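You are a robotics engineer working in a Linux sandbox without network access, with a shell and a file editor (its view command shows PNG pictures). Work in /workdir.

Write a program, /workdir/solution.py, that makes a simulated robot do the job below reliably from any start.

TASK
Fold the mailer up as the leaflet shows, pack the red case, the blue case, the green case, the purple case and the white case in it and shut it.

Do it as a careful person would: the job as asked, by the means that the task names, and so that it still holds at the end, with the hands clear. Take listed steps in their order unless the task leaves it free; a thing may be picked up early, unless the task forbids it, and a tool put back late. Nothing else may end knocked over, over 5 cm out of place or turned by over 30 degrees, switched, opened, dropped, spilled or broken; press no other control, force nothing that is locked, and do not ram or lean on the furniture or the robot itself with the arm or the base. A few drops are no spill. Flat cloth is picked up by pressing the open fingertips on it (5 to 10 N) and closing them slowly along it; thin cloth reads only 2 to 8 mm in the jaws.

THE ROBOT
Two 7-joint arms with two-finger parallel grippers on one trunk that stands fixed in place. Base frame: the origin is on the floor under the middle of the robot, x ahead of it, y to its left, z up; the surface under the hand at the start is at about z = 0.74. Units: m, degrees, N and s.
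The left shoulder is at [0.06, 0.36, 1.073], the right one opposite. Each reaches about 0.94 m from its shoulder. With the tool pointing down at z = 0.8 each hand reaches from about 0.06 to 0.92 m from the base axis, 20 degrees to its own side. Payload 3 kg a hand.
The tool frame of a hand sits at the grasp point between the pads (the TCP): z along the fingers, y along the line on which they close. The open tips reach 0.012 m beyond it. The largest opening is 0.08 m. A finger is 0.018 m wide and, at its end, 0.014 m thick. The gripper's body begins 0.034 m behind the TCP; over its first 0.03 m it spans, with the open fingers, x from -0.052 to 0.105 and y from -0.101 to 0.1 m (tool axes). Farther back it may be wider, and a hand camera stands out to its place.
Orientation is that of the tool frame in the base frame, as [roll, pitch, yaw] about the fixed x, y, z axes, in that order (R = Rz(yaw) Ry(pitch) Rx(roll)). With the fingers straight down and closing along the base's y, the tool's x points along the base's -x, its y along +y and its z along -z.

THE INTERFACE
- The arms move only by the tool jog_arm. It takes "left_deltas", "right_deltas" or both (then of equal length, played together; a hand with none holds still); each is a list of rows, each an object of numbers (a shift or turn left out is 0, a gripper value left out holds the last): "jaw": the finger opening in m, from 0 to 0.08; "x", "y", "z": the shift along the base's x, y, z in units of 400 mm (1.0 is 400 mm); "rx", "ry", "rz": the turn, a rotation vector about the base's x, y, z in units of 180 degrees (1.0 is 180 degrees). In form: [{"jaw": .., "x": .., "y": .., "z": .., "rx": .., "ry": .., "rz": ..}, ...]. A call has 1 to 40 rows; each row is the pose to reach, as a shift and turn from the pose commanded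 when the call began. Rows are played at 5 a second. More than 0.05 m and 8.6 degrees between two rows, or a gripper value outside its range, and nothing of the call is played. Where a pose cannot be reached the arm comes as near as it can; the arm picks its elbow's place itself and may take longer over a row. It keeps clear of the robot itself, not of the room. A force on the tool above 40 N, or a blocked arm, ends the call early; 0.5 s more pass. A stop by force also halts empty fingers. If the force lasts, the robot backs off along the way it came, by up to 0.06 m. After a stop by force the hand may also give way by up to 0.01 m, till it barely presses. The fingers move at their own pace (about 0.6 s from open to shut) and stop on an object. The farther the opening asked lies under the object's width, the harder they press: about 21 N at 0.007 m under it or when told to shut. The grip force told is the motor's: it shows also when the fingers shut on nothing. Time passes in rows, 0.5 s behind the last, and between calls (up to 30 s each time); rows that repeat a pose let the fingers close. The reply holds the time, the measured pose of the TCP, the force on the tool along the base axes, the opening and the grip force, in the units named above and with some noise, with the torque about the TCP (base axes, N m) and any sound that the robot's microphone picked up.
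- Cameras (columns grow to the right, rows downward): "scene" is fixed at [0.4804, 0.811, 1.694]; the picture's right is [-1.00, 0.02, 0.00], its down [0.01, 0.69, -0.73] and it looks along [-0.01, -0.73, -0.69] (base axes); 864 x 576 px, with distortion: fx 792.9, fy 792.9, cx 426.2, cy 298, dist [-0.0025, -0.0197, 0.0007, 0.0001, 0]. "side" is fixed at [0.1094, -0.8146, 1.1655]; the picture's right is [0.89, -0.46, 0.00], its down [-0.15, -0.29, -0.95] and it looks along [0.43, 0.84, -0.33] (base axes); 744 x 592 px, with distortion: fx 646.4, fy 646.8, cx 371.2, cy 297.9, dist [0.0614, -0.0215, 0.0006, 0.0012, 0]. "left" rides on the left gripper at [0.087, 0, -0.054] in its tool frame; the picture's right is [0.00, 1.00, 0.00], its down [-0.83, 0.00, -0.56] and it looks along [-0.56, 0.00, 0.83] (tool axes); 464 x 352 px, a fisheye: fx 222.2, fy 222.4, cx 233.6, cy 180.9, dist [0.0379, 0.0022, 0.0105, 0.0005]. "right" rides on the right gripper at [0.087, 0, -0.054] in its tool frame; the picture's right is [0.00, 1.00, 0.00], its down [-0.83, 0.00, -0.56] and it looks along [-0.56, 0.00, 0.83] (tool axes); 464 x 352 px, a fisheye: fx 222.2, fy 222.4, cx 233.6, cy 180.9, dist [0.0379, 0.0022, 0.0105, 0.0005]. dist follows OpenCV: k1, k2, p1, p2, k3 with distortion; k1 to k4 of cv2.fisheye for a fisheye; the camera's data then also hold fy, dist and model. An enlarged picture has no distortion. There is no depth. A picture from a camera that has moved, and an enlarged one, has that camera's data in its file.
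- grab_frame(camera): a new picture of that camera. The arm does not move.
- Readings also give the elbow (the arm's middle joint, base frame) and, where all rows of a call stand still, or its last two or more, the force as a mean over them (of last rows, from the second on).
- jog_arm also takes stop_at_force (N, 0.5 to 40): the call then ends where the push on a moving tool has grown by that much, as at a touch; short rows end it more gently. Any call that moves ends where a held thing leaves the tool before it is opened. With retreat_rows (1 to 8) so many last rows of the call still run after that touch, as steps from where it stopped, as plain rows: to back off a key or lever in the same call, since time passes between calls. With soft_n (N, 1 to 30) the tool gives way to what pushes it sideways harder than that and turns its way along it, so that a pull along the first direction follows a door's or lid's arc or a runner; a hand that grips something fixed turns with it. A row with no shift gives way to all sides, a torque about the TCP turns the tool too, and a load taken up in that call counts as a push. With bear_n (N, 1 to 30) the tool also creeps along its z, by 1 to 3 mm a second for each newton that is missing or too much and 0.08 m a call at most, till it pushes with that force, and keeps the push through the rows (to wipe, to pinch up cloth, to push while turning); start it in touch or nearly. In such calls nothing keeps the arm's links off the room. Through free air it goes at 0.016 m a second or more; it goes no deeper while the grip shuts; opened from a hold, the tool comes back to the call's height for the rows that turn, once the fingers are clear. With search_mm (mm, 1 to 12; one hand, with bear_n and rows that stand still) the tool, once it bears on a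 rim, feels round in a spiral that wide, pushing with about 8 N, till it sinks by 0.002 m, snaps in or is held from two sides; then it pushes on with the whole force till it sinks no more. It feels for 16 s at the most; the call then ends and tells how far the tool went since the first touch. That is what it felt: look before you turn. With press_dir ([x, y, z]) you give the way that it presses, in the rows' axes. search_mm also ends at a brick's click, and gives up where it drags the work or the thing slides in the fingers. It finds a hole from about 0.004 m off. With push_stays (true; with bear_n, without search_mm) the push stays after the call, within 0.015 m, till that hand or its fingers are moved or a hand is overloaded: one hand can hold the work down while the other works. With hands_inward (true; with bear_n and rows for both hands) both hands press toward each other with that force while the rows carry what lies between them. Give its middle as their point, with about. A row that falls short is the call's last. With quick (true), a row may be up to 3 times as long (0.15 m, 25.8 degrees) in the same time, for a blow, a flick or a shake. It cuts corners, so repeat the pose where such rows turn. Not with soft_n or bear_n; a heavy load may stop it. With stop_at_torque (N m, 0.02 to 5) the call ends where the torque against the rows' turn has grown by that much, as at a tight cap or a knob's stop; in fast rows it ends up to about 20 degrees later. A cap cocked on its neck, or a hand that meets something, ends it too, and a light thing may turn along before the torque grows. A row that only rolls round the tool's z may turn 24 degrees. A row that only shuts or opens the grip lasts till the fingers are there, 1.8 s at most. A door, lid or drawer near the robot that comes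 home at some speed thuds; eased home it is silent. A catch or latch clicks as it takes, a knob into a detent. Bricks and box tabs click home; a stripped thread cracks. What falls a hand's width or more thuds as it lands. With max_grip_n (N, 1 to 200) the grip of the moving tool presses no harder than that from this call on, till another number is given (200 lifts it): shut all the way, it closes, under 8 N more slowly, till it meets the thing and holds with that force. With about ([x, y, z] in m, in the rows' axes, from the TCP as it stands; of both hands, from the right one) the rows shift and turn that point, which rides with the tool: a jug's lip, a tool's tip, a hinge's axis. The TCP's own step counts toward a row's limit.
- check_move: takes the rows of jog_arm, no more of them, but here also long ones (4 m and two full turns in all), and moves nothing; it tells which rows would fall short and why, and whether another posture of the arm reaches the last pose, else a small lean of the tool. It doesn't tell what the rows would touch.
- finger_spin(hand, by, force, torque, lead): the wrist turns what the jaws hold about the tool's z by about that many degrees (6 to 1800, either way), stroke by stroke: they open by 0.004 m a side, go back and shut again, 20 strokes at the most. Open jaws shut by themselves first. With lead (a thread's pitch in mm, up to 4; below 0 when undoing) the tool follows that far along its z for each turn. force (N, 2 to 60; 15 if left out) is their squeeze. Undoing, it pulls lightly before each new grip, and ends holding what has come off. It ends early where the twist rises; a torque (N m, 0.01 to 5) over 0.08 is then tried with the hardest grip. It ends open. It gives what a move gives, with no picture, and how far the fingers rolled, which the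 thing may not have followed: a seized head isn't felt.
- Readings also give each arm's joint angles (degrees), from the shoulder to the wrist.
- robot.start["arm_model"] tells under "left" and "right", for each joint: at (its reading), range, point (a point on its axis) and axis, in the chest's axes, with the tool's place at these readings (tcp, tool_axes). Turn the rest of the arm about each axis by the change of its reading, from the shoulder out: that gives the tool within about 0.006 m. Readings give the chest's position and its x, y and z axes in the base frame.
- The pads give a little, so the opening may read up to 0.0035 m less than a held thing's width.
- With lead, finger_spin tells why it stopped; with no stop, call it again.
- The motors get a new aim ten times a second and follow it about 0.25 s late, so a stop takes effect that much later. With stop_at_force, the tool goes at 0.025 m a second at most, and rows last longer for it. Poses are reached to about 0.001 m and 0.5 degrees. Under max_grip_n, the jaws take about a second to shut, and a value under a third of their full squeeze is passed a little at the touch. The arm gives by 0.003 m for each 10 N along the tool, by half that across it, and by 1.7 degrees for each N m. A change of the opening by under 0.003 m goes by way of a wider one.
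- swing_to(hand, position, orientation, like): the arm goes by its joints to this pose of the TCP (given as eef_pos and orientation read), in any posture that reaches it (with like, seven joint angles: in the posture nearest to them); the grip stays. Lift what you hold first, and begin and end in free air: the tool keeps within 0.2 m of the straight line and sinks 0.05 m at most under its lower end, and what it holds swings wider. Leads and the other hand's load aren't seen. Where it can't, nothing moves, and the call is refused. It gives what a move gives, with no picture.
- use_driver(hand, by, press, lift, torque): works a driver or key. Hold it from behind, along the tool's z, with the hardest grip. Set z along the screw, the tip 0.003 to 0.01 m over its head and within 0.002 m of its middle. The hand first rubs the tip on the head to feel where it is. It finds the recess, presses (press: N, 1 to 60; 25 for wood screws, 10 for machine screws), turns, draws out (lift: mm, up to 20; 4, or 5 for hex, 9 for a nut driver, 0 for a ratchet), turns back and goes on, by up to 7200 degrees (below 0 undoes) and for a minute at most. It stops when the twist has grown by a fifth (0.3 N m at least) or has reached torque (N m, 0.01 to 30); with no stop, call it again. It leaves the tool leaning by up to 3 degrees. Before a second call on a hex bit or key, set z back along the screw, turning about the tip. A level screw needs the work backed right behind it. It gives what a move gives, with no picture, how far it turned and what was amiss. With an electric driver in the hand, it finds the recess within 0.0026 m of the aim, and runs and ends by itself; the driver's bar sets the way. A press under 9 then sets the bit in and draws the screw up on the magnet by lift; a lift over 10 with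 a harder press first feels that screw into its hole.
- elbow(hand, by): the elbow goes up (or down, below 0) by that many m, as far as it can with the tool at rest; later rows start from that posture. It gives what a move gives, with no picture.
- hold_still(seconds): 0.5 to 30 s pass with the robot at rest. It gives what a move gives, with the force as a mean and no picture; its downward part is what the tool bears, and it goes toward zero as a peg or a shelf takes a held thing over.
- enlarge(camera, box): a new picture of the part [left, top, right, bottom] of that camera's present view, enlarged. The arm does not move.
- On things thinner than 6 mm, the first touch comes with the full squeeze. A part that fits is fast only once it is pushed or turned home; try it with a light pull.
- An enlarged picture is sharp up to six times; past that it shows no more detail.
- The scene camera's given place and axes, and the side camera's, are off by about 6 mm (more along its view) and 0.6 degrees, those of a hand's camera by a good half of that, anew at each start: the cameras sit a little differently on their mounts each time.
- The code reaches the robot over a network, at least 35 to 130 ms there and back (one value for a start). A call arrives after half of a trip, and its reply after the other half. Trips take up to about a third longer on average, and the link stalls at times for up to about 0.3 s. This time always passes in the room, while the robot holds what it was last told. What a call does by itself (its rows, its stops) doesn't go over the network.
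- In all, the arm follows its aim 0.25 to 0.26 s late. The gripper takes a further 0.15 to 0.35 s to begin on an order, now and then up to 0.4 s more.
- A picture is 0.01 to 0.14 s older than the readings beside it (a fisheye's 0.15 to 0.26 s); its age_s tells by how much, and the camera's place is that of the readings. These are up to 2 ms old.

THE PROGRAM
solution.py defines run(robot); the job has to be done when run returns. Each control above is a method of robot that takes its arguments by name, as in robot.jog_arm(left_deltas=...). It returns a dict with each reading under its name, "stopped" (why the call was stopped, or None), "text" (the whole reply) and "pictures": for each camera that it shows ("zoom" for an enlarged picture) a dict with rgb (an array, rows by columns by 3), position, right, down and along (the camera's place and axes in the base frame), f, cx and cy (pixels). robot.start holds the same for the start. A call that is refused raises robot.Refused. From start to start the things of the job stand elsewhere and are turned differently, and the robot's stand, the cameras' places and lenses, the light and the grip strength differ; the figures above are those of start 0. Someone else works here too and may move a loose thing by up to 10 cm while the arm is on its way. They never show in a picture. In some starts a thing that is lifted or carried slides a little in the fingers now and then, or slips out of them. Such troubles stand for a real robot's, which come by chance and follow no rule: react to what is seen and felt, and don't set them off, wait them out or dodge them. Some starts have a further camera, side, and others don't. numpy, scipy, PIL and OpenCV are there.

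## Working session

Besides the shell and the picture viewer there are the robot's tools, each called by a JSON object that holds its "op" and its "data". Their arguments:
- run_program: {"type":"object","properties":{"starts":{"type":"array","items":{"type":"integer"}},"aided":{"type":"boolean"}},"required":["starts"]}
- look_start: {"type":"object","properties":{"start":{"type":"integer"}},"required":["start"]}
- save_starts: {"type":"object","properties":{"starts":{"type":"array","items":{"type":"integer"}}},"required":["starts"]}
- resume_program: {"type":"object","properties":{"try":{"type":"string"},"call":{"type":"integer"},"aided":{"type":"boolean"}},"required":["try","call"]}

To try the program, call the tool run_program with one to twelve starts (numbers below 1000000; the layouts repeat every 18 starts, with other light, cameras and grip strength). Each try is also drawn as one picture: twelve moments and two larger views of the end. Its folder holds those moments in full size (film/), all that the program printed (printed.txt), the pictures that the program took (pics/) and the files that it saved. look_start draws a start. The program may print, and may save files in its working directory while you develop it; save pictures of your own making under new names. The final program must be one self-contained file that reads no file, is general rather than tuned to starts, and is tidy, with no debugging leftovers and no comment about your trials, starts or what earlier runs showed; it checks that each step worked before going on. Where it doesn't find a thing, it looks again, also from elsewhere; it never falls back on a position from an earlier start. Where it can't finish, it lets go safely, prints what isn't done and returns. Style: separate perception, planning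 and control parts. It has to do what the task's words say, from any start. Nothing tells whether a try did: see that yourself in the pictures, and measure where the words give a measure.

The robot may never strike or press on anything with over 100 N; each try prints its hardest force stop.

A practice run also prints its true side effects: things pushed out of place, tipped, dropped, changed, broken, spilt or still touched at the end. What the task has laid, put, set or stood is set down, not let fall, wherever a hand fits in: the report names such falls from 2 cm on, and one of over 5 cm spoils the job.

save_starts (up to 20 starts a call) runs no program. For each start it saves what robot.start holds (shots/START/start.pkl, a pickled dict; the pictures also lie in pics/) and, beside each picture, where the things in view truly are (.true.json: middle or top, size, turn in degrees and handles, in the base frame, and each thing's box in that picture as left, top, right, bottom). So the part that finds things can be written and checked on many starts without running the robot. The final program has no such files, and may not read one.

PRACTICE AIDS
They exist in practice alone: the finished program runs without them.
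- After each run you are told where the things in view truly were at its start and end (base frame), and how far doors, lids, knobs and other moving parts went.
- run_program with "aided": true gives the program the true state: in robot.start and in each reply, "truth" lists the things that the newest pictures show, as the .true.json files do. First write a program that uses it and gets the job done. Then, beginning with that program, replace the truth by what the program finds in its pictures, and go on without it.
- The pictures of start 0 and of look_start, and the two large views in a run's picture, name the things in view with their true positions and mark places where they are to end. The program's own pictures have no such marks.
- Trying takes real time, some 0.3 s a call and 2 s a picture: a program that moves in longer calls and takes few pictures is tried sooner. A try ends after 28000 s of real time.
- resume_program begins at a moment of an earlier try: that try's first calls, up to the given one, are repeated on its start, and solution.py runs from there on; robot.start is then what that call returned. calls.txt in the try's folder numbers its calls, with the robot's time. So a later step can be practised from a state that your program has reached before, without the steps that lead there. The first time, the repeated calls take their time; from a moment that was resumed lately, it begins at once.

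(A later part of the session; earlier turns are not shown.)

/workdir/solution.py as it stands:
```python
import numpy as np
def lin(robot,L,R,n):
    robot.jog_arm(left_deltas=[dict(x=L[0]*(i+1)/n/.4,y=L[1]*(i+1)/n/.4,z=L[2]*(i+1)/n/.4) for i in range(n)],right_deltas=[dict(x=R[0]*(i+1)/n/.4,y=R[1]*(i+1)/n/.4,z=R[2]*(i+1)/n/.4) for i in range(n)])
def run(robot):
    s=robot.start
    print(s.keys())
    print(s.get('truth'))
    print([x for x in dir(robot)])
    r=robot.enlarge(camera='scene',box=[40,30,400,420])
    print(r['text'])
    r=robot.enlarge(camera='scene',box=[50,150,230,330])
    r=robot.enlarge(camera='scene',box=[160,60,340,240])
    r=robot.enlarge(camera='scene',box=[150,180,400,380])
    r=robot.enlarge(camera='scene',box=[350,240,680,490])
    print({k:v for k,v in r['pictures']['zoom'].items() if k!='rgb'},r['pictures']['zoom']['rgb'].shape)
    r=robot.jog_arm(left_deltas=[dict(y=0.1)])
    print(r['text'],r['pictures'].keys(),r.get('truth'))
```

View /workdir/runs/002_start7/pics/002_zoom.png

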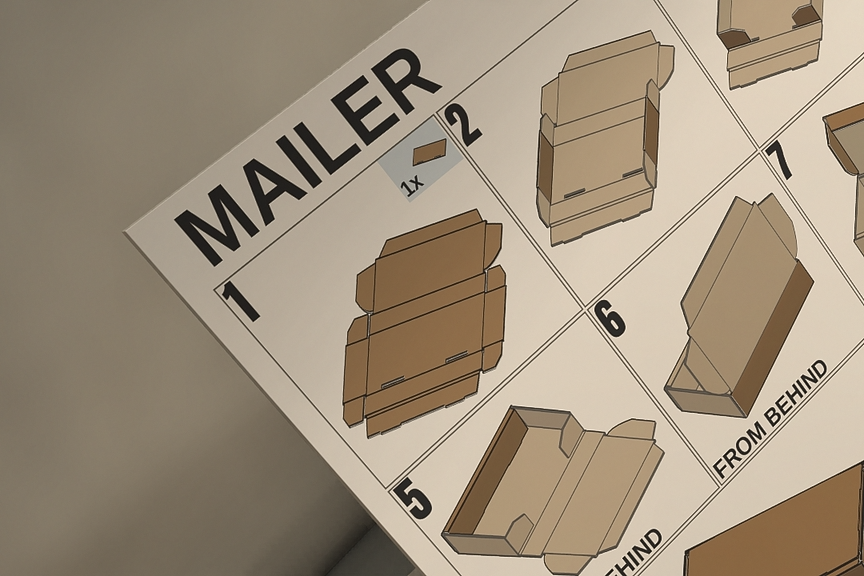

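View /workdir/runs/002_start7/pics/003_zoom.png

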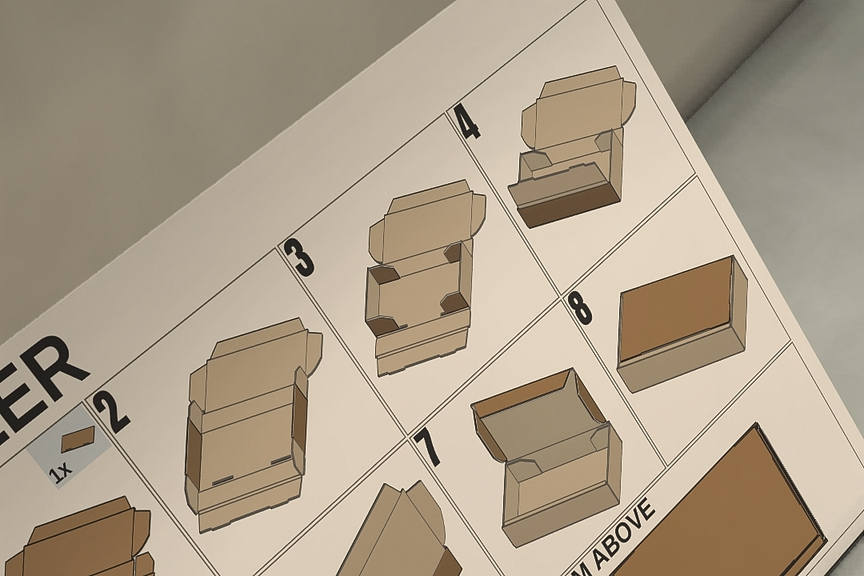

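View /workdir/runs/002_start7/pics/005_zoom.png

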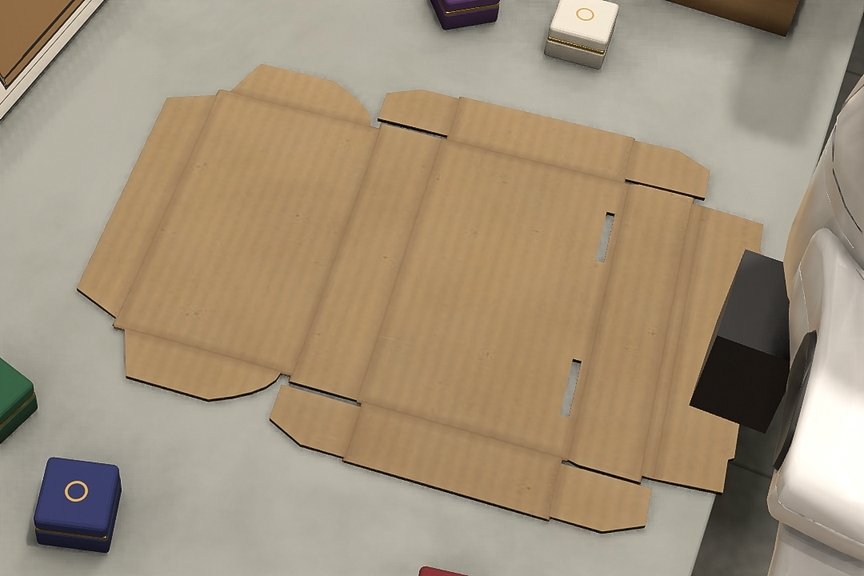

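View /workdir/runs/002_start7/film.png

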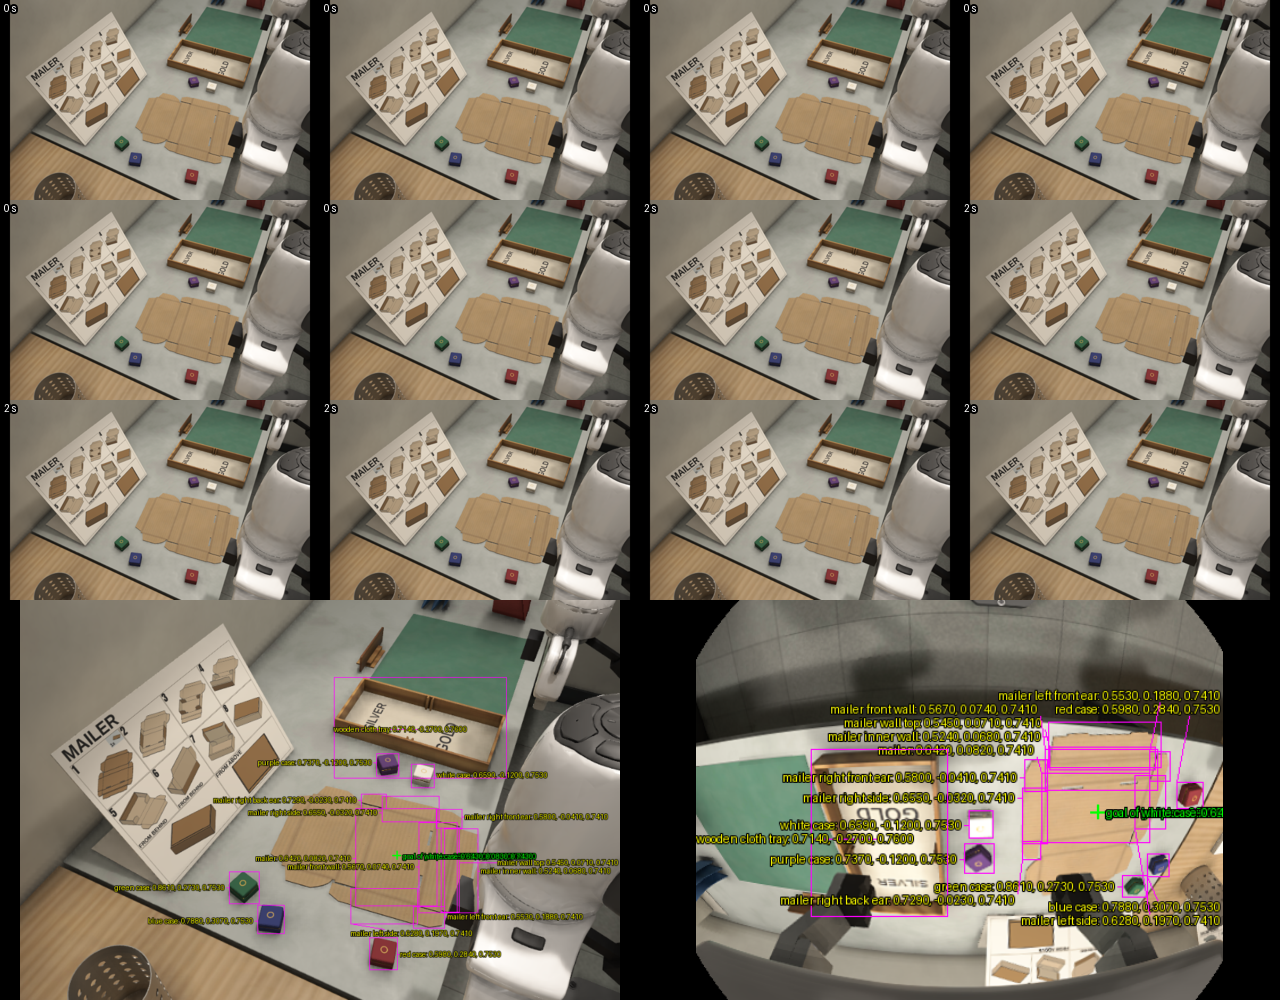

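```bash
cd /workdir; mkdir -p dev; cat > dev/lib.py <<'E'
import numpy as np, cv2, json
from scipy.spatial.transform import Rotation as Rot, Slerp
np.set_printoptions(precision=1, suppress=True, linewidth=200)
LOG=open('log.txt','w')
def log(*a):
    print(*a,file=LOG); LOG.flush()
def rot(axis,deg):
    a=np.array({'x':(1,0,0),'y':(0,1,0),'z':(0,0,1)}.get(axis,axis) if isinstance(axis,str) else axis,float)
    return Rot.from_rotvec(a/np.linalg.norm(a)*np.radians(deg)).as_matrix()
def tool(cam_az,lean=0,roll=0):
    """fingers down, camera toward azimuth cam_az; lean>0: body leans toward the camera side; roll>0: body leans toward +y tool"""
    R=rot('z',cam_az)@np.diag([1.,-1,-1])
    return R@rot('y',-lean)@rot('x',roll)
class B:
    def __init__(s,robot):
        s.robot=robot; s.r=robot.start; s.cmd={}; s.jaw={}; s.th={}
        s.o=np.zeros(3); s.M=np.eye(3)
        s.take(s.r)
        for h in('left','right'): s.sync(h); s.jaw[h]=None
    def take(s,r):
        s.r=r
        s.now={t['name']:t for t in r.get('truth') or []}
        s.th.update(s.now); return r
    def meas(s,h):
        return np.array(s.r[h+'_eef_pos'])*1000, Rot.from_euler('xyz',s.r[h+'_orientation'],degrees=True).as_matrix()
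    def sync(s,h): s.cmd[h]=s.meas(h)
    def frame(s,c=None,yaw=None):
        m=s.th.get('mailer')
        if c is None: c=np.array(m['centre'][:2])*1000; yaw=m['yaw']
        s.o=np.array([c[0],c[1],740.]); s.M=rot('z',yaw)
    def cur(s,h):
        p,R=s.cmd[h]; return s.M.T@(p-s.o), s.M.T@R
    def at(s,h):
        p,R=s.meas(h); return s.M.T@(p-s.o), s.M.T@R
    def force(s,h): return s.M.T@np.array(s.r[h+'_wrist_force'])
    def go(s,left=None,right=None,step=40,ang=8,**kw):
        """each hand: list of (p,R[,jaw]) in the work frame, mm"""
        W={h:w for h,w in(('left',left),('right',right)) if w is not None}
        for h in W:
            if isinstance(W[h],tuple): W[h]=[W[h]]
        n=max(len(w) for w in W.values())
        rows={h:[] for h in W}; last={h:s.cmd[h] for h in W}
        for i in range(n):
            tg={};k=1
            for h,w in W.items():
                e=w[min(i,len(w)-1)]
                p=last[h][0] if e[0] is None else s.o+s.M@np.array(e[0],float); R=last[h][1] if e[1] is None else s.M@e[1]
                rv=Rot.from_matrix(R@last[h][1].T).as_rotvec()
                k=max(k,int(np.ceil(np.linalg.norm(p-last[h][0])/step-1e-6)),int(np.ceil(np.degrees(np.linalg.norm(rv))/ang-1e-6)))
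                tg[h]=(p,R,rv,e[2] if len(e)>2 else None)
            for h,(p,R,rv,j) in tg.items():
                for q in range(1,k+1):
                    rows[h].append((last[h][0]+(p-last[h][0])*q/k,Rot.from_rotvec(rv*q/k).as_matrix()@last[h][1],j))
                last[h]=(p,R)
        N=len(next(iter(rows.values())))
        for a in range(0,N,40):
            args={}
            for h in rows:
                p0,R0=s.cmd[h]; L=[]
                for p,R,j in rows[h][a:a+40]:
                    d=(p-p0)/400; v=Rot.from_matrix(R@R0.T).as_rotvec()/np.pi
                    row=dict(x=d[0],y=d[1],z=d[2],rx=v[0],ry=v[1],rz=v[2])
                    if j is not None: row['jaw']=j/1000
                    L.append({k:float(x) for k,x in row.items()})
                args[h+'_deltas']=L
            r=s.take(s.robot.jog_arm(**args,**kw))
            extra=[l for l in r['text'].split('\n') if not l.startswith(('left_','right_','time:','chest','left joints','right joints'))]
            if extra: log('   !',extra)
            for h in rows:
                if r['stopped']: s.sync(h)
                else: s.cmd[h]=rows[h][a:a+40][-1][:2]
            if r['stopped']: return r['stopped']
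        return None
    def rel(s,h,d,**kw):
        p,R=s.cur(h); return s.go(**{h:(p+np.array(d),R)},**kw)
    def grip(s,h,j,**kw): return s.go(**{h:(None,None,j)},**kw)
    def still(s,t=0.6): return s.take(s.robot.hold_still(seconds=t))
    def angles(s):
        return ' '.join(f"{''.join(w[0] for w in n.split()[1:])}={t['now']:.0f}" for n,t in sorted(s.now.items()) if 'now' in t and n.startswith('mailer'))
    def st(s,tag='',hands=('left','right')):
        o=f"{tag} t={s.r['time']:.0f}"
        for h in hands: o+=f" |{h[0]} {s.at(h)[0]} F{s.force(h)} j{s.r[h+'_opening']*1000:.1f}"
        m=s.now.get('mailer')
        if m: o+=f" |M{s.M.T@(np.array(m['centre'])*1000-s.o)} {m['yaw']} t{m['tilt']}"
        log(o,'|',s.angles())
    def snap(s,name,cam='scene',at=(0,0,20),size=300):
        c=s.robot.start['pictures'][cam] if cam in s.robot.start.get('pictures',{}) else s.cam(cam)
        d=(s.o+s.M@np.array(at,float))/1000-c['position']; z=d@c['along']
        u=c['cx']+c['f']*(d@c['right'])/z; v=c['cy']+c['f']*(d@c['down'])/z
        H,Wd=c['rgb'].shape[:2]; w=c['f']*size/2000/z; hh=w*H/Wd
        u=np.clip(u,w,Wd-w); v=np.clip(v,hh,H-hh)
        r=s.take(s.robot.enlarge(camera=cam,box=[int(u-w),int(v-hh),int(u+w),int(v+hh)]))
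        s.save(name,r['pictures']['zoom']['rgb'])
    def cam(s,cam):
        s.cams=getattr(s,'cams',{})
        if cam not in s.cams: s.cams[cam]=s.take(s.robot.grab_frame(camera=cam))['pictures'][cam]
        return s.cams[cam]
    def pic(s,name,cam):
        p=s.take(s.robot.grab_frame(camera=cam))['pictures'][cam]; s.save(name,p['rgb']); return p
    def save(s,name,rgb):
        s.n=getattr(s,'n',0)+1
        im=np.ascontiguousarray(rgb[...,::-1]); cv2.putText(im,name,(5,22),0,0.7,(0,255,255),2)
        cv2.imwrite(f's_{s.n:02d}.png',im)
E
cat > mk <<'E'
#!/bin/bash
cat /workdir/dev/lib.py "$@" > /workdir/solution.py
E
cat > show <<'E'
#!/usr/bin/env python3
import sys,glob,os,cv2,numpy as np
d=sorted(glob.glob('/workdir/runs/*'),key=lambda x:int(os.path.basename(x).split('_')[0]))[-1] if len(sys.argv)<2 or sys.argv[1]=='-' else glob.glob('/workdir/runs/'+sys.argv[1]+'*')[0]
print(d)
for f in glob.glob(d+'/**/log.txt',recursive=True): print(open(f).read())
fs=sorted(glob.glob(d+'/**/s_*.png',recursive=True))
if fs:
    cols=2 if len(fs)<=4 else 3 if len(fs)<=9 else 4
    w={2:700,3:520,4:420}[cols];h=w*3//4-20
    ims=[cv2.resize(cv2.imread(f),(w,h),interpolation=cv2.INTER_AREA) for f in fs]
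    while len(ims)%cols: ims.append(np.zeros_like(ims[0]))
    cv2.imwrite('/workdir/v/m.png',np.vstack([np.hstack(ims[i:i+cols]) for i in range(0,len(ims),cols)]))
E
chmod +x mk show
cat > dev/e1.py <<'E'
def run(robot):
    b=B(robot); b.frame()
    RL=tool(180,15); RR=tool(0,0)
    b.go(left=((-60,0,150),RL,0),right=((160,0,150),RR,0)); b.st('above')
    log(b.r['text'])
    b.go(left=((-40,0,30),RL),right=((150,0,30),RR)); b.st('low')
    b.snap('low','side',(150,0,30),150)
    b.snap('low','scene',(150,0,30),150)
    b.go(left=((-40,0,5),RL),step=3,stop_at_force=10); b.still(); b.st('ltouch')
    b.go(right=((150,0,5),RR),step=3,stop_at_force=2); b.still(); b.st('rtouch')
    z=b.at('right')[0][2]+0.8
    b.go(right=((150,0,z),RR)); b.still(); b.st('r')
    b.go(right=((135,0,z),RR),step=1,stop_at_force=3); b.still(); b.st('edge')
    b.snap('edge','side',(120,0,20),200)
    p0=b.cur('right')[0]
    for a in (5,10,20,30,45,60,75,90):
        a=np.radians(a)
        b.go(right=(p0+37.5*np.array([np.cos(a)-1,0,np.sin(a)]),RR),step=2); b.still(); b.st('arc%.0f'%np.degrees(a))
    b.snap('up','side',(120,0,20),200)
    b.rel('right',(30,0,30)); b.still(); b.st('off')
    b.snap('off','side',(120,0,20),200)
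E
./mk dev/e1.py
```

```text
(no output)
```

{"op": "run_program", "data": {"starts": [4], "aided": true}}

```text
start 4: the program ran to its end; ended at 42 s after 33 calls; force stops 0; side effects: parcel is still touched; picture: runs/003_start4/film.png
truly, at the start (base frame, m): mailer middle [0.547, 0.011, 0.741], turned -76.0 degrees; red case middle [0.559, 0.287, 0.753], turned -109.0 degrees; mailer inside top [0.549, 0.012, 0.743], turned -76.0 degrees; blue case middle [0.748, 0.236, 0.753], turned 63.0 degrees; green case middle [0.633, 0.238, 0.753], turned -141.0 degrees; purple case middle [0.435, -0.18, 0.753], turned -25.0 degrees; white case middle [0.752, -0.123, 0.753], turned 8.0 degrees; mailer right back ear middle [0.647, -0.083, 0.741], turned to 0.0 degrees (shut 90.0, open 0.0); mailer right side middle [0.575, -0.101, 0.741], turned to 0.0 degrees (shut 90.0, open 0.0); mailer right lid wing middle [0.716, -0.056, 0.741], turned to 0.0 degrees (shut 90.0, open 0.0); wooden cloth tray middle [0.564, -0.32, 0.76], turned -90.0 degrees; mailer right front ear middle [0.501, -0.118, 0.741], turned to 0.0 degrees (shut 90.0, open 0.0); mailer back wall middle [0.621, 0.029, 0.741], turned to -0.0 degrees (shut 90.0, open 0.0); mailer lid middle [0.689, 0.045, 0.741], turned to -0.0 degrees (shut 90.0, open 0.0); casting flask middle [0.734, 0.48, 0.816], turned 90.0 degrees; mailer lid flap middle [0.752, 0.061, 0.741], turned to 0.0 degrees (shut 90.0, open 0.0)
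truly, at the end (base frame, m): mailer middle [0.548, 0.016, 0.741], turned -77.0 degrees; red case middle [0.559, 0.287, 0.753], turned -109.0 degrees; mailer inside top [0.55, 0.016, 0.743], turned -77.0 degrees; blue case middle [0.748, 0.236, 0.753], turned 63.0 degrees; green case middle [0.633, 0.238, 0.753], turned -141.0 degrees; purple case middle [0.435, -0.18, 0.753], turned -25.0 degrees; white case middle [0.752, -0.123, 0.753], turned 8.0 degrees; mailer right side middle [0.575, -0.096, 0.742], turned to 0.0 degrees (shut 90.0, open 0.0); mailer left side middle [0.522, 0.128, 0.742], turned to 0.0 degrees (shut 90.0, open 0.0); mailer front wall middle [0.475, -0.001, 0.742], turned to 0.0 degrees (shut 90.0, open 0.0); mailer back wall middle [0.622, 0.033, 0.741], turned to 0.0 degrees (shut 90.0, open 0.0); mailer wall top middle [0.454, -0.006, 0.742], turned to -0.0 degrees (shut 90.0, open 0.0); mailer left front ear middle [0.448, 0.111, 0.742], turned to -0.0 degrees (shut 90.0, open 0.0); mailer right front ear middle [0.501, -0.113, 0.742], turned to 0.0 degrees (shut 90.0, open 0.0); mailer right back ear middle [0.647, -0.079, 0.742], turned to 0.0 degrees (shut 90.0, open 0.0); mailer left back ear middle [0.595, 0.145, 0.742], turned to 0.0 degrees (shut 90.0, open 0.0)
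truly, parts that move: mailer right back ear turns from 90 (shut) to 0 (open) degrees: 0 at the start, 0 to 0 on the way, 0 at the end; mailer right side turns from 90 (shut) to 0 (open) degrees: 0 at the start, 0 to 0 on the way, 0 at the end; mailer right lid wing turns from 90 (shut) to 0 (open) degrees: 0 at the start, 0 to 0 on the way, 0 at the end; mailer right front ear turns from 90 (shut) to 0 (open) degrees: 0 at the start, 0 to 0 on the way, 0 at the end; mailer back wall turns from 90 (shut) to 0 (open) degrees: -0 at the start, -0 to -0 on the way, 0 at the end; mailer lid turns from 90 (shut) to 0 (open) degrees: -0 at the start, -0 to -0 on the way, -0 at the end; mailer lid flap turns from 90 (shut) to 0 (open) degrees: 0 at the start, 0 to 0 on the way, 0 at the end; mailer left side turns from 90 (shut) to 0 (open) degrees: 0 at the start, 0 to 0 on the way, 0 at the end
```

```bash
cd /workdir; ./show
```

```text
/workdir/runs/003_start4
above t=3 |l [-60.2  -0.9 151.1] F[-0.7  0.4 -0.6] j0.0 |r [159.7   0.7 149.6] F[-0.3 -0.2 -0.2] j0.1 |M[0. 0. 1.] -76.0 t0 | bw=-0 fw=-0 lbe=0 lfe=0 ls=0 rbe=0 rfe=0 rs=0 wt=-0
time: 3.3
left_eef_pos: [0.5316, 0.0692, 0.8911]
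left_orientation: [179.7, 15.0, 103.7]
left_wrist_force: [0.2, 0.8, -0.6]
left_moment: [0.01, -0.01, -0.02]
left_opening: 0.0
left_grasp_force: 27.9
left_joint angles: [10.7, 14.9, 20.0, 133.6, 14.8, 22.5, -59.8]
left_elbow: [0.2076, 0.301, 1.3578]
right_eef_pos: [0.5863, -0.1438, 0.8896]
right_orientation: [180.0, -0.2, -76.0]
right_wrist_force: [-0.3, 0.2, -0.2]
right_moment: [0.01, -0.02, -0.02]
right_opening: 0.0001
right_grasp_force: 25.1
right_joint angles: [2.9, 19.6, 19.6, 123.0, -10.6, 39.0, -74.3]
right_elbow: [0.2363, -0.3232, 1.3449]
left joints allow a turn about the tool's z of: [200.0, -190.0]
right joints allow a turn about the tool's z of: [240.0, -160.0]
chest position: [-0.0002, 0.0002, 1.0731]
chest axes: [[1.0, 0.0, 0.0002], [0.0, 1.0, 0.0], [-0.0002, 0.0, 1.0]]
low t=5 |l [-39.    0.5  29.2] F[ 0.4 -0.3  1.1] j0.0 |r [150.7  -0.2  30.6] F[-0.  -0.6  0.8] j0.1 |M[0. 0. 1.] -76.0 t0 | bw=-0 fw=-0 lbe=0 lfe=0 ls=0 rbe=0 rfe=0 rs=0 wt=-0
   ! ["stopped in row 8 (left hand): the force on the tool changed by as much as was asked; the commanded pose now lies on the row's line, as far along as the tool got"]
ltouch t=8 |l [-40.3   0.1  17.3] F[-0.8  0.9  0.3] j0.0 |r [150.7  -0.2  30.7] F[0.1 0.2 0.6] j0.1 |M[0.2 1.  1. ] -76.0 t0 | bw=0 fw=0 lbe=0 lfe=0 ls=0 rbe=0 rfe=-0 rs=0 wt=-0
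   ! ["stopped in row 9 (right hand): the force on the tool changed by as much as was asked; the commanded pose now lies on the row's line, as far along as the tool got"]
rtouch t=12 |l [-40.2   0.1  17.3] F[-0.2 -0.   0.4] j0.0 |r [151.1   0.   12.4] F[1.  0.6 0.7] j0.1 |M[0.2 1.  1. ] -76.0 t0 | bw=0 fw=0 lbe=0 lfe=0 ls=0 rbe=0 rfe=-0 rs=0 wt=-0
r t=14 |l [-40.2   0.1  17.3] F[ 0.6 -0.2  0.5] j0.0 |r [150.   -0.2  13.3] F[ 0.5 -0.2  0. ] j0.1 |M[0.2 1.  1. ] -76.0 t0 | bw=0 fw=0 lbe=0 lfe=0 ls=0 rbe=0 rfe=-0 rs=0 wt=-0
   ! ["stopped in row 14 (right hand): the force on the tool changed by as much as was asked; the commanded pose now lies on the row's line, as far along as the tool got"]
edge t=18 |l [-40.2   0.1  17.3] F[0.1 0.1 1.4] j0.0 |r [138.3  -1.   13.4] F[1.4 0.1 0.1] j0.1 |M[-4.9  1.2  1. ] -77.0 t0 | bw=0 fw=0 lbe=0 lfe=0 ls=0 rbe=0 rfe=0 rs=0 wt=-0
arc5 t=21 |l [-40.3   0.1  17.3] F[-0.1 -0.5 -0.2] j0.0 |r [137.2  -0.8  16.4] F[0.1 0.8 0.2] j0.1 |M[-4.6  2.2  1. ] -77.0 t0 | bw=0 fw=0 lbe=0 lfe=0 ls=0 rbe=0 rfe=0 rs=0 wt=-0
arc10 t=23 |l [-40.3   0.1  17.3] F[-0.3  0.5  0.2] j0.0 |r [137.4  -0.8  19.3] F[-0.7  0.8 -0.1] j0.1 |M[-4.6  2.2  1. ] -77.0 t0 | bw=0 fw=0 lbe=0 lfe=0 ls=0 rbe=0 rfe=0 rs=0 wt=-0
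arc20 t=26 |l [-40.3   0.1  17.3] F[ 0.2 -0.1  0.9] j0.0 |r [136.3  -0.7  26.5] F[-0.3  0.4 -0.5] j0.1 |M[-4.6  2.2  1. ] -77.0 t0 | bw=0 fw=0 lbe=0 lfe=0 ls=0 rbe=0 rfe=0 rs=0 wt=-0
arc30 t=28 |l [-40.2   0.1  17.3] F[-0.9  0.3  1.7] j0.0 |r [133.1  -1.   31.7] F[-0.5  0.  -0.6] j0.1 |M[-4.6  2.2  1. ] -77.0 t0 | bw=0 fw=0 lbe=0 lfe=0 ls=0 rbe=0 rfe=0 rs=0 wt=-0
arc45 t=31 |l [-40.2   0.1  17.3] F[ 0.1 -0.   1.4] j0.0 |r [126.8  -1.3  40.3] F[0.4 0.6 0.1] j0.1 |M[-4.6  2.2  1. ] -77.0 t0 | bw=0 fw=0 lbe=0 lfe=-0 ls=0 rbe=0 rfe=0 rs=0 wt=-0
arc60 t=34 |l [-40.2   0.1  17.3] F[1.  0.4 0.9] j0.0 |r [119.3  -0.4  45.5] F[-0.2 -0.1  0.3] j0.1 |M[-4.6  2.2  1. ] -77.0 t0 | bw=0 fw=0 lbe=0 lfe=-0 ls=0 rbe=0 rfe=0 rs=0 wt=-0
arc75 t=36 |l [-40.2   0.1  17.3] F[-0.6 -0.3  1. ] j0.0 |r [109.5  -0.5  49.5] F[0.6 0.6 0. ] j0.1 |M[-4.6  2.2  1. ] -77.0 t0 | bw=0 fw=0 lbe=0 lfe=-0 ls=0 rbe=0 rfe=0 rs=0 wt=-0
arc90 t=39 |l [-40.2   0.1  17.3] F[-0.3 -1.1  0.8] j0.0 |r [99.9 -0.7 50.8] F[-0.4  0.1 -0.5] j0.1 |M[-4.6  2.2  1. ] -77.0 t0 | bw=0 fw=0 lbe=0 lfe=-0 ls=0 rbe=0 rfe=0 rs=0 wt=-0
off t=42 |l [-40.4   0.2  17.3] F[-0.2  0.   0.2] j0.0 |r [129.1  -0.9  80. ] F[ 0.4  0.  -0.4] j0.1 |M[-4.6  2.2  1. ] -77.0 t0 | bw=0 fw=0 lbe=0 lfe=-0 ls=0 rbe=0 rfe=0 rs=0 wt=-0
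```

View /workdir/v/m.png

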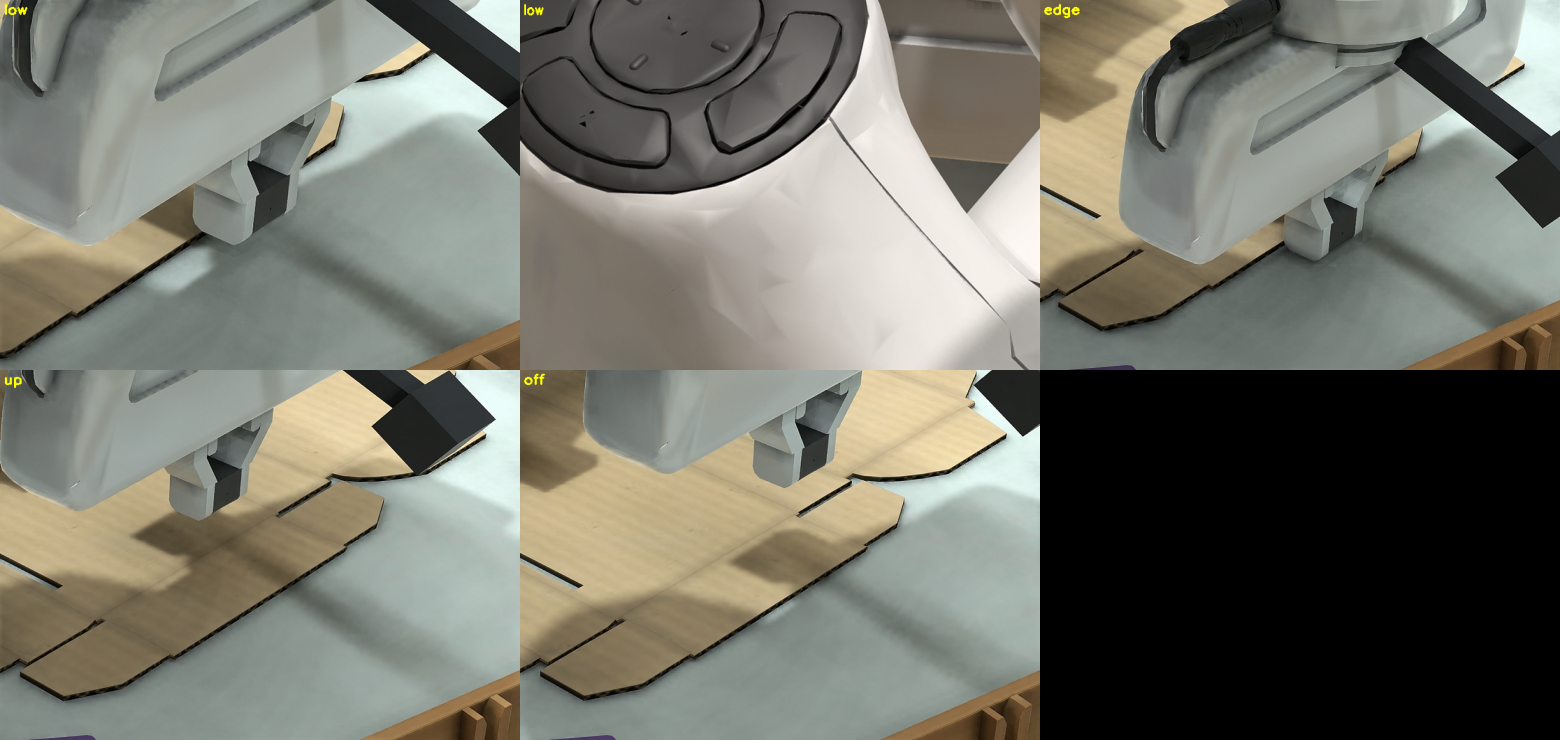

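```bash
cd /workdir; cat > dev/e2.py <<'E'
def run(robot):
    b=B(robot); b.frame()
    RL=tool(180,15); RR=tool(0,0)
    b.go(left=((-160,0,200),RL,0),right=((170,0,150),RR,0))
    for lean,roll in ((0,0),(5,0),(15,0),(-15,0),(-30,0),(-45,0),(0,-5),(0,-15),(0,-25)):
        R=tool(180,lean,roll) if lean<0 else tool(0,lean,roll)
        R=tool(0,abs(lean),roll) if abs(lean)<=15 else R
        if lean==-15: R=tool(0,-15)
        if lean<-15: R=tool(0,lean)
        b.go(right=((175,0,22),R))
        b.go(right=((175,0,5),R),step=2,stop_at_force=3)
        p,_=b.cur('right')
        o=[]
        for dz in (1,2):
            b.go(right=[(p-(0,0,dz),R)]*4); o.append((round(b.at('right')[0][2],2),b.force('right')[2].round(1)))
        log(lean,roll,p,[(float(a),float(c)) for a,c in o])
        b.go(right=((175,0,30),R))
    b.go(left=((-40,0,30),RL),right=((150,0,30),RR)); b.st('low')
    b.go(left=((-40,0,5),RL),step=3,stop_at_force=3); b.rel('left',(0,0,-5)); b.still(); b.st('ltouch')
    b.go(right=((150,0,5),RR),step=3,stop_at_force=2); b.still(); b.st('rtouch')
    z=b.at('right')[0][2]+0.3
    b.go(right=((150,0,z),RR)); b.still(); b.st('r')
    b.go(right=((135,0,z),RR),step=1,stop_at_force=3); b.still(); b.st('edge')
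    b.rel('right',(-1.2,0,0)); b.still(); b.st('pre')
    p0=b.cur('right')[0]
    for a in (3,6,10,20,30,45,60,75,90):
        a=np.radians(a)
        b.go(right=[(p0+37.5*np.array([np.cos(a)-1,0,np.sin(a)]),RR)]*3,step=2); b.st('arc%.0f'%np.degrees(a))
    b.snap('up','side',(120,0,20),200)
    b.rel('right',(30,0,30)); b.still(); b.st('off')
    b.snap('off','side',(120,0,20),200)
E
./mk dev/e2.py
```

```text
(no output)
```

{"op": "run_program", "data": {"starts": [4], "aided": true}}

```text
start 4: the program ran to its end; ended at 99 s after 71 calls; force stops 1, the hardest at 40 N; side effects: parcel is still touched; picture: runs/004_start4/film.png
truly, at the start (base frame, m): mailer middle [0.547, 0.011, 0.741], turned -76.0 degrees; red case middle [0.559, 0.287, 0.753], turned -109.0 degrees; mailer inside top [0.549, 0.012, 0.743], turned -76.0 degrees; blue case middle [0.748, 0.236, 0.753], turned 63.0 degrees; green case middle [0.633, 0.238, 0.753], turned -141.0 degrees; purple case middle [0.435, -0.18, 0.753], turned -25.0 degrees; white case middle [0.752, -0.123, 0.753], turned 8.0 degrees; mailer right back ear middle [0.647, -0.083, 0.741], turned to 0.0 degrees (shut 90.0, open 0.0); mailer right side middle [0.575, -0.101, 0.741], turned to 0.0 degrees (shut 90.0, open 0.0); mailer right lid wing middle [0.716, -0.056, 0.741], turned to 0.0 degrees (shut 90.0, open 0.0); wooden cloth tray middle [0.564, -0.32, 0.76], turned -90.0 degrees; mailer right front ear middle [0.501, -0.118, 0.741], turned to 0.0 degrees (shut 90.0, open 0.0); mailer back wall middle [0.621, 0.029, 0.741], turned to -0.0 degrees (shut 90.0, open 0.0); mailer lid middle [0.689, 0.045, 0.741], turned to -0.0 degrees (shut 90.0, open 0.0); casting flask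 middle [0.734, 0.48, 0.816], turned 90.0 degrees; mailer lid flap middle [0.752, 0.061, 0.741], turned to 0.0 degrees (shut 90.0, open 0.0)
truly, at the end (base frame, m): mailer middle [0.548, 0.016, 0.741], turned -76.0 degrees; red case middle [0.559, 0.287, 0.753], turned -109.0 degrees; mailer inside top [0.549, 0.016, 0.743], turned -76.0 degrees; blue case middle [0.748, 0.236, 0.753], turned 63.0 degrees; green case middle [0.633, 0.238, 0.753], turned -141.0 degrees; purple case middle [0.435, -0.18, 0.753], turned -25.0 degrees; white case middle [0.752, -0.123, 0.753], turned 8.0 degrees; mailer right side middle [0.575, -0.096, 0.742], turned to 0.0 degrees (shut 90.0, open 0.0); mailer left side middle [0.521, 0.128, 0.742], turned to 0.0 degrees (shut 90.0, open 0.0); mailer front wall middle [0.474, -0.002, 0.742], turned to 0.0 degrees (shut 90.0, open 0.0); mailer back wall middle [0.621, 0.033, 0.742], turned to 0.0 degrees (shut 90.0, open 0.0); mailer wall top middle [0.453, -0.007, 0.742], turned to -0.0 degrees (shut 90.0, open 0.0); mailer left front ear middle [0.447, 0.11, 0.742], turned to 0.0 degrees (shut 90.0, open 0.0); mailer right back ear middle [0.647, -0.078, 0.742], turned to 0.0 degrees (shut 90.0, open 0.0); mailer right front ear middle [0.501, -0.114, 0.742], turned to 0.0 degrees (shut 90.0, open 0.0); mailer left back ear middle [0.593, 0.145, 0.742], turned to 0.0 degrees (shut 90.0, open 0.0)
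truly, parts that move: mailer right back ear turns from 90 (shut) to 0 (open) degrees: 0 at the start, 0 to 0 on the way, 0 at the end; mailer right side turns from 90 (shut) to 0 (open) degrees: 0 at the start, 0 to 0 on the way, 0 at the end; mailer right lid wing turns from 90 (shut) to 0 (open) degrees: 0 at the start, 0 to 0 on the way, 0 at the end; mailer right front ear turns from 90 (shut) to 0 (open) degrees: 0 at the start, 0 to 0 on the way, 0 at the end; mailer back wall turns from 90 (shut) to 0 (open) degrees: -0 at the start, -0 to -0 on the way, 0 at the end; mailer lid turns from 90 (shut) to 0 (open) degrees: -0 at the start, -0 to -0 on the way, -0 at the end; mailer lid flap turns from 90 (shut) to 0 (open) degrees: 0 at the start, 0 to 0 on the way, 0 at the end; mailer left side turns from 90 (shut) to 0 (open) degrees: 0 at the start, 0 to 0 on the way, 0 at the end
```

```bash
cd /workdir; ./show | grep -v "stopped in row" | sed 's/ [a-z]*=-\?0\b//g'
```

```text
/workdir/runs/004_start4
0 0 [175.1   0.5  12.2] [(12.2, 3.4), (12.2, 5.6)]
   ! ['stops so far: 1, the hardest at 40 N']
   ! ['stops so far: 1, the hardest at 40 N']
5 0 [174.7  -0.2  13.2] [(12.9, 2.9), (12.9, 4.8)]
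   ! ['stops so far: 1, the hardest at 40 N']
   ! ['stops so far: 1, the hardest at 40 N']
   ! ['stops so far: 1, the hardest at 40 N']
   ! ['stops so far: 1, the hardest at 40 N']
15 0 [174.8   0.1  14.3] [(14.3, 2.2), (14.3, 5.9)]
   ! ['stops so far: 1, the hardest at 40 N']
   ! ['stops so far: 1, the hardest at 40 N']
   ! ['stops so far: 1, the hardest at 40 N']
   ! ['stops so far: 1, the hardest at 40 N']
-15 0 [174.8   0.5  14.3] [(14.3, 2.0), (14.3, 4.7)]
   ! ['stops so far: 1, the hardest at 40 N']
   ! ['stops so far: 1, the hardest at 40 N']
   ! ['stops so far: 1, the hardest at 40 N']
   ! ['stops so far: 1, the hardest at 40 N']
-30 0 [175.   -0.3  15.2] [(15.2, 4.5), (15.2, 9.3)]
   ! ['stops so far: 1, the hardest at 40 N']
   ! ['stops so far: 1, the hardest at 40 N']
   ! ['stops so far: 1, the hardest at 40 N']
   ! ['stops so far: 1, the hardest at 40 N']
-45 0 [174.2  -0.4  15. ] [(15.1, 3.5), (15.1, 5.4)]
   ! ['stops so far: 1, the hardest at 40 N']
   ! ['stops so far: 1, the hardest at 40 N']
   ! ['stops so far: 1, the hardest at 40 N']
   ! ['stops so far: 1, the hardest at 40 N']
0 -5 [175.4  -0.   13.7] [(13.5, 2.0), (13.5, 6.1)]
   ! ['stops so far: 1, the hardest at 40 N']
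   ! ['stops so far: 1, the hardest at 40 N']
   ! ['stops so far: 1, the hardest at 40 N']
   ! ['stops so far: 1, the hardest at 40 N']
0 -15 [175.   -0.   15.6] [(15.6, 3.1), (15.5, 5.0)]
   ! ['stops so far: 1, the hardest at 40 N']
   ! ['stops so far: 1, the hardest at 40 N']
   ! ['stops so far: 1, the hardest at 40 N']
   ! ['stops so far: 1, the hardest at 40 N']
0 -25 [176.4  -0.5  17.4] [(17.3, 2.6), (17.2, 4.8)]
   ! ['stops so far: 1, the hardest at 40 N']
   ! ['stops so far: 1, the hardest at 40 N']
low t=65 |l [-39.6  -2.3  30.2] F[-0.2  0.3 -0.4] j0.0 |r [148.7   0.7  31.4] F[0.5 0.3 0.8] j0.0 |M[0. 0. 1.] -76.0 t0 |
   ! ['stops so far: 1, the hardest at 40 N']
ltouch t=69 |l [-39.9  -1.2  16.9] F[ 0.1 -1.8 10.5] j0.0 |r [148.4   0.6  31.3] F[ 0.  -0.4 -0.6] j0.0 |M[0.2 1.  1. ] -76.0 t0 |
rtouch t=72 |l [-40.   -1.2  17.1] F[ 0.1  0.3 -0.1] j0.0 |r [147.7   0.1  12.3] F[-0.5 -0.4  0.5] j0.0 |M[0.2 1.  1. ] -76.0 t0 |
   ! ['stops so far: 1, the hardest at 40 N']
r t=74 |l [-40.   -1.2  17.1] F[-0.1  0.3  1. ] j0.0 |r [150.2  -0.6  12.3] F[ 0.3 -0.1  0.7] j0.0 |M[0.2 1.  1. ] -76.0 t0 |
edge t=79 |l [-40.   -1.2  17.1] F[ 0.2 -0.4  0.7] j0.0 |r [138.6   0.5  12.3] F[-0.2 -0.6  0.4] j0.0 |M[-3.9  1.   1. ] -76.0 t0 |
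   ! ['stops so far: 1, the hardest at 40 N']
pre t=81 |l [-39.9  -1.1  17.2] F[-0.4  0.4  0.6] j0.0 |r [137.6   0.4  12.4] F[-0.4 -0.   0.3] j0.0 |M[-4.9  1.2  1. ] -76.0 t0 |
   ! ['stops so far: 1, the hardest at 40 N']
arc3 t=82 |l [-39.9  -1.1  17.2] F[-0.5 -0.4  0.7] j0.0 |r [137.5   0.5  13.5] F[0.2 1.2 0.1] j0.0 |M[-4.9  1.2  1. ] -76.0 t0 |
   ! ['stops so far: 1, the hardest at 40 N']
arc6 t=84 |l [-39.9  -1.1  17.2] F[-0.7 -0.3 -0.3] j0.0 |r [137.7   0.4  16.7] F[0.2 0.8 0.5] j0.0 |M[-4.9  1.2  1. ] -76.0 t0 |
   ! ['stops so far: 1, the hardest at 40 N']
arc10 t=85 |l [-39.9  -1.1  17.2] F[-0.2  0.1  0.8] j0.0 |r [136.6   0.8  18.6] F[-0.4  0.2 -1. ] j0.0 |M[-4.9  1.2  1. ] -76.0 t0 |
   ! ['stops so far: 1, the hardest at 40 N']
arc20 t=87 |l [-39.9  -1.1  17.2] F[-0.4  0.2  0.8] j0.0 |r [135.4   0.4  25.4] F[-0.5  0.9  0.4] j0.0 |M[-4.9  1.2  1. ] -76.0 t0 |
   ! ['stops so far: 1, the hardest at 40 N']
arc30 t=89 |l [-39.9  -1.1  17.2] F[0.1 0.1 0.7] j0.0 |r [132.3   0.3  30.5] F[-0.4  0.8 -0.2] j0.0 |M[-4.9  1.2  1. ] -76.0 t0 |
   ! ['stops so far: 1, the hardest at 40 N']
arc45 t=91 |l [-39.9  -1.1  17.2] F[-0.2 -0.3  0. ] j0.0 |r [126.6   1.2  38.8] F[ 0.3 -0.6  0.5] j0.0 |M[-4.9  1.2  1. ] -76.0 t0 |
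   ! ['stops so far: 1, the hardest at 40 N']
arc60 t=93 |l [-39.9  -1.1  17.2] F[ 0.6 -0.2 -0.1] j0.0 |r [118.9   1.4  44.9] F[ 0.6 -0.2 -0.9] j0.0 |M[-4.9  1.2  1. ] -76.0 t0 |
   ! ['stops so far: 1, the hardest at 40 N']
arc75 t=95 |l [-39.9  -1.1  17.2] F[ 0.8 -0.3  0.1] j0.0 |r [110.1   0.3  48.8] F[ 0.2 -0.7 -0.7] j0.0 |M[-4.6  2.2  1. ] -76.0 t0 |
   ! ['stops so far: 1, the hardest at 40 N']
arc90 t=97 |l [-39.9  -1.1  17.2] F[-0.  -0.2  0.4] j0.0 |r [100.    0.1  49.8] F[ 0.2 -0.7 -0.9] j0.0 |M[-4.6  2.2  1. ] -76.0 t0 |
   ! ['stops so far: 1, the hardest at 40 N']
off t=99 |l [-40.   -1.   17.2] F[-0.6 -0.3  0.4] j0.0 |r [129.9   1.   79. ] F[0.7 0.3 0.7] j0.0 |M[-4.6  2.2  1. ] -76.0 t0 |
```

```bash
cd /workdir; sed -n 1,6p runs/004_start4/log.txt | cut -c1-400; sed -i "s/'left joints','right joints'/'left joints','right joints','stops so far'/; s/if extra: log('   !',extra)/if extra and 'as much as was asked' not in extra[0]: log('   !',extra)/" dev/lib.py
python3 - <<'E'
s=open('/workdir/dev/lib.py').read()
s=s.replace("if 'now' in t and n.startswith('mailer'))","if 'now' in t and n.startswith('mailer') and abs(t['now'])>=1)")
s=s.replace("""            for h in rows:
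                if r['stopped']: s.sync(h)""","""            for h in rows:
                if r['stopped'] or 'bear_n' in kw or 'soft_n' in kw: s.sync(h)""")
s+='''    def hold(s,h,n=20,**kw):
        s.go(**{h:[(None,None)]*6},bear_n=n,push_stays=True,**kw)
'''
open('/workdir/dev/lib.py','w').write(s)
E
cat > dev/e3.py <<'E'
def run(robot):
    b=B(robot); b.frame()
    RL=tool(180,15); RR=tool(0,0)
    b.go(left=((-60,0,150),RL,0),right=((160,0,150),RR,0))
    b.go(left=((-20,0,22),RL),right=((150,0,20),RR)); b.st('low')
    b.hold('left',20,press_dir=[0,0,-1]); b.st('ltouch')
    b.go(right=((150,0,12.5),RR)); b.still(); b.st('r')
    b.go(right=((135,0,12.5),RR),step=1,stop_at_force=3); b.still(); b.st('edge')
    b.rel('right',(-1.5,0,0)); b.still(); b.st('pre')
    p0=b.cur('right')[0]
    P=[p0+37.5*np.array([np.cos(a)-1,0,np.sin(a)]) for a in np.radians([3,6,10,20,30,45,60,75,90])]
    for p in P:
        b.go(right=[(p,RR)]*3,step=2); b.st('arc')
    b.snap('up','side',(120,0,20),200)
    b.rel('right',(30,0,30)); b.still(); b.st('off')
    b.snap('off','side',(120,0,20),200)
E
./mk dev/e3.py
```

```text
   ! ["stopped in row 8 (right hand): the force on the tool changed by as much as was asked; the commanded pose now lies on the row's line, as far along as the tool got"]
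0 0 [175.1   0.5  12.2] [(12.2, 3.4), (12.2, 5.6)]
   ! ['stops so far: 1, the hardest at 40 N', 'stopped in row 7 (right hand): the force on the tool passed its limit at 40 N (the readings are from after the stop); the commanded pose is now the measured one']
   ! ['stops so far: 1, the hardest at 40 N']
   ! ['stops so far: 1, the hardest at 40 N']
5 0 [174.7  -0.2  13.2] [(12.9, 2.9), (12.9, 4.8)]
```

{"op": "run_program", "data": {"starts": [4], "aided": true}}

```text
start 4: the program ran to its end; ended at 32 s after 22 calls; force stops 1, the hardest at 40 N; side effects: parcel is still touched; picture: runs/005_start4/film.png
truly, at the start (base frame, m): mailer middle [0.547, 0.011, 0.741], turned -76.0 degrees; red case middle [0.559, 0.287, 0.753], turned -109.0 degrees; mailer inside top [0.549, 0.012, 0.743], turned -76.0 degrees; blue case middle [0.748, 0.236, 0.753], turned 63.0 degrees; green case middle [0.633, 0.238, 0.753], turned -141.0 degrees; purple case middle [0.435, -0.18, 0.753], turned -25.0 degrees; white case middle [0.752, -0.123, 0.753], turned 8.0 degrees; mailer right back ear middle [0.647, -0.083, 0.741], turned to 0.0 degrees (shut 90.0, open 0.0); mailer right side middle [0.575, -0.101, 0.741], turned to 0.0 degrees (shut 90.0, open 0.0); mailer right lid wing middle [0.716, -0.056, 0.741], turned to 0.0 degrees (shut 90.0, open 0.0); wooden cloth tray middle [0.564, -0.32, 0.76], turned -90.0 degrees; mailer right front ear middle [0.501, -0.118, 0.741], turned to 0.0 degrees (shut 90.0, open 0.0); mailer back wall middle [0.621, 0.029, 0.741], turned to -0.0 degrees (shut 90.0, open 0.0); mailer lid middle [0.689, 0.045, 0.741], turned to -0.0 degrees (shut 90.0, open 0.0); casting flask middle [0.734, 0.48,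 0.816], turned 90.0 degrees; mailer lid flap middle [0.752, 0.061, 0.741], turned to 0.0 degrees (shut 90.0, open 0.0)
truly, at the end (base frame, m): mailer middle [0.548, 0.014, 0.741], turned -76.0 degrees; red case middle [0.559, 0.287, 0.753], turned -109.0 degrees; mailer inside top [0.549, 0.014, 0.743], turned -76.0 degrees; blue case middle [0.748, 0.236, 0.753], turned 63.0 degrees; green case middle [0.633, 0.238, 0.753], turned -141.0 degrees; purple case middle [0.435, -0.18, 0.753], turned -25.0 degrees; white case middle [0.752, -0.123, 0.753], turned 8.0 degrees; mailer front wall middle [0.475, -0.004, 0.742], turned to 0.0 degrees (shut 90.0, open 0.0); mailer back wall middle [0.621, 0.032, 0.741], turned to 0.0 degrees (shut 90.0, open 0.0); mailer right side middle [0.575, -0.098, 0.741], turned to 0.0 degrees (shut 90.0, open 0.0); mailer wall top middle [0.453, -0.009, 0.742], turned to -0.0 degrees (shut 90.0, open 0.0); mailer left side middle [0.52, 0.126, 0.742], turned to 0.1 degrees (shut 90.0, open 0.0); mailer right front ear middle [0.501, -0.116, 0.742], turned to 0.0 degrees (shut 90.0, open 0.0); mailer right back ear middle [0.647, -0.08, 0.742], turned to 0.0 degrees (shut 90.0, open 0.0); mailer inner wall middle [0.432, -0.014, 0.742], turned to -0.0 degrees (shut 90.0, open 0.0); mailer left front ear middle [0.447, 0.108, 0.742], turned to -0.0 degrees (shut 90.0, open 0.0)
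truly, parts that move: mailer right back ear turns from 90 (shut) to 0 (open) degrees: 0 at the start, 0 to 0 on the way, 0 at the end; mailer right side turns from 90 (shut) to 0 (open) degrees: 0 at the start, 0 to 0 on the way, 0 at the end; mailer right lid wing turns from 90 (shut) to 0 (open) degrees: 0 at the start, 0 to 0 on the way, 0 at the end; mailer right front ear turns from 90 (shut) to 0 (open) degrees: 0 at the start, 0 to 0 on the way, 0 at the end; mailer back wall turns from 90 (shut) to 0 (open) degrees: -0 at the start, -0 to -0 on the way, 0 at the end; mailer lid turns from 90 (shut) to 0 (open) degrees: -0 at the start, -0 to -0 on the way, -0 at the end; mailer lid flap turns from 90 (shut) to 0 (open) degrees: 0 at the start, 0 to 0 on the way, 0 at the end; mailer left side turns from 90 (shut) to 0 (open) degrees: 0 at the start, 0 to 0.1 on the way, 0.1 at the end
```

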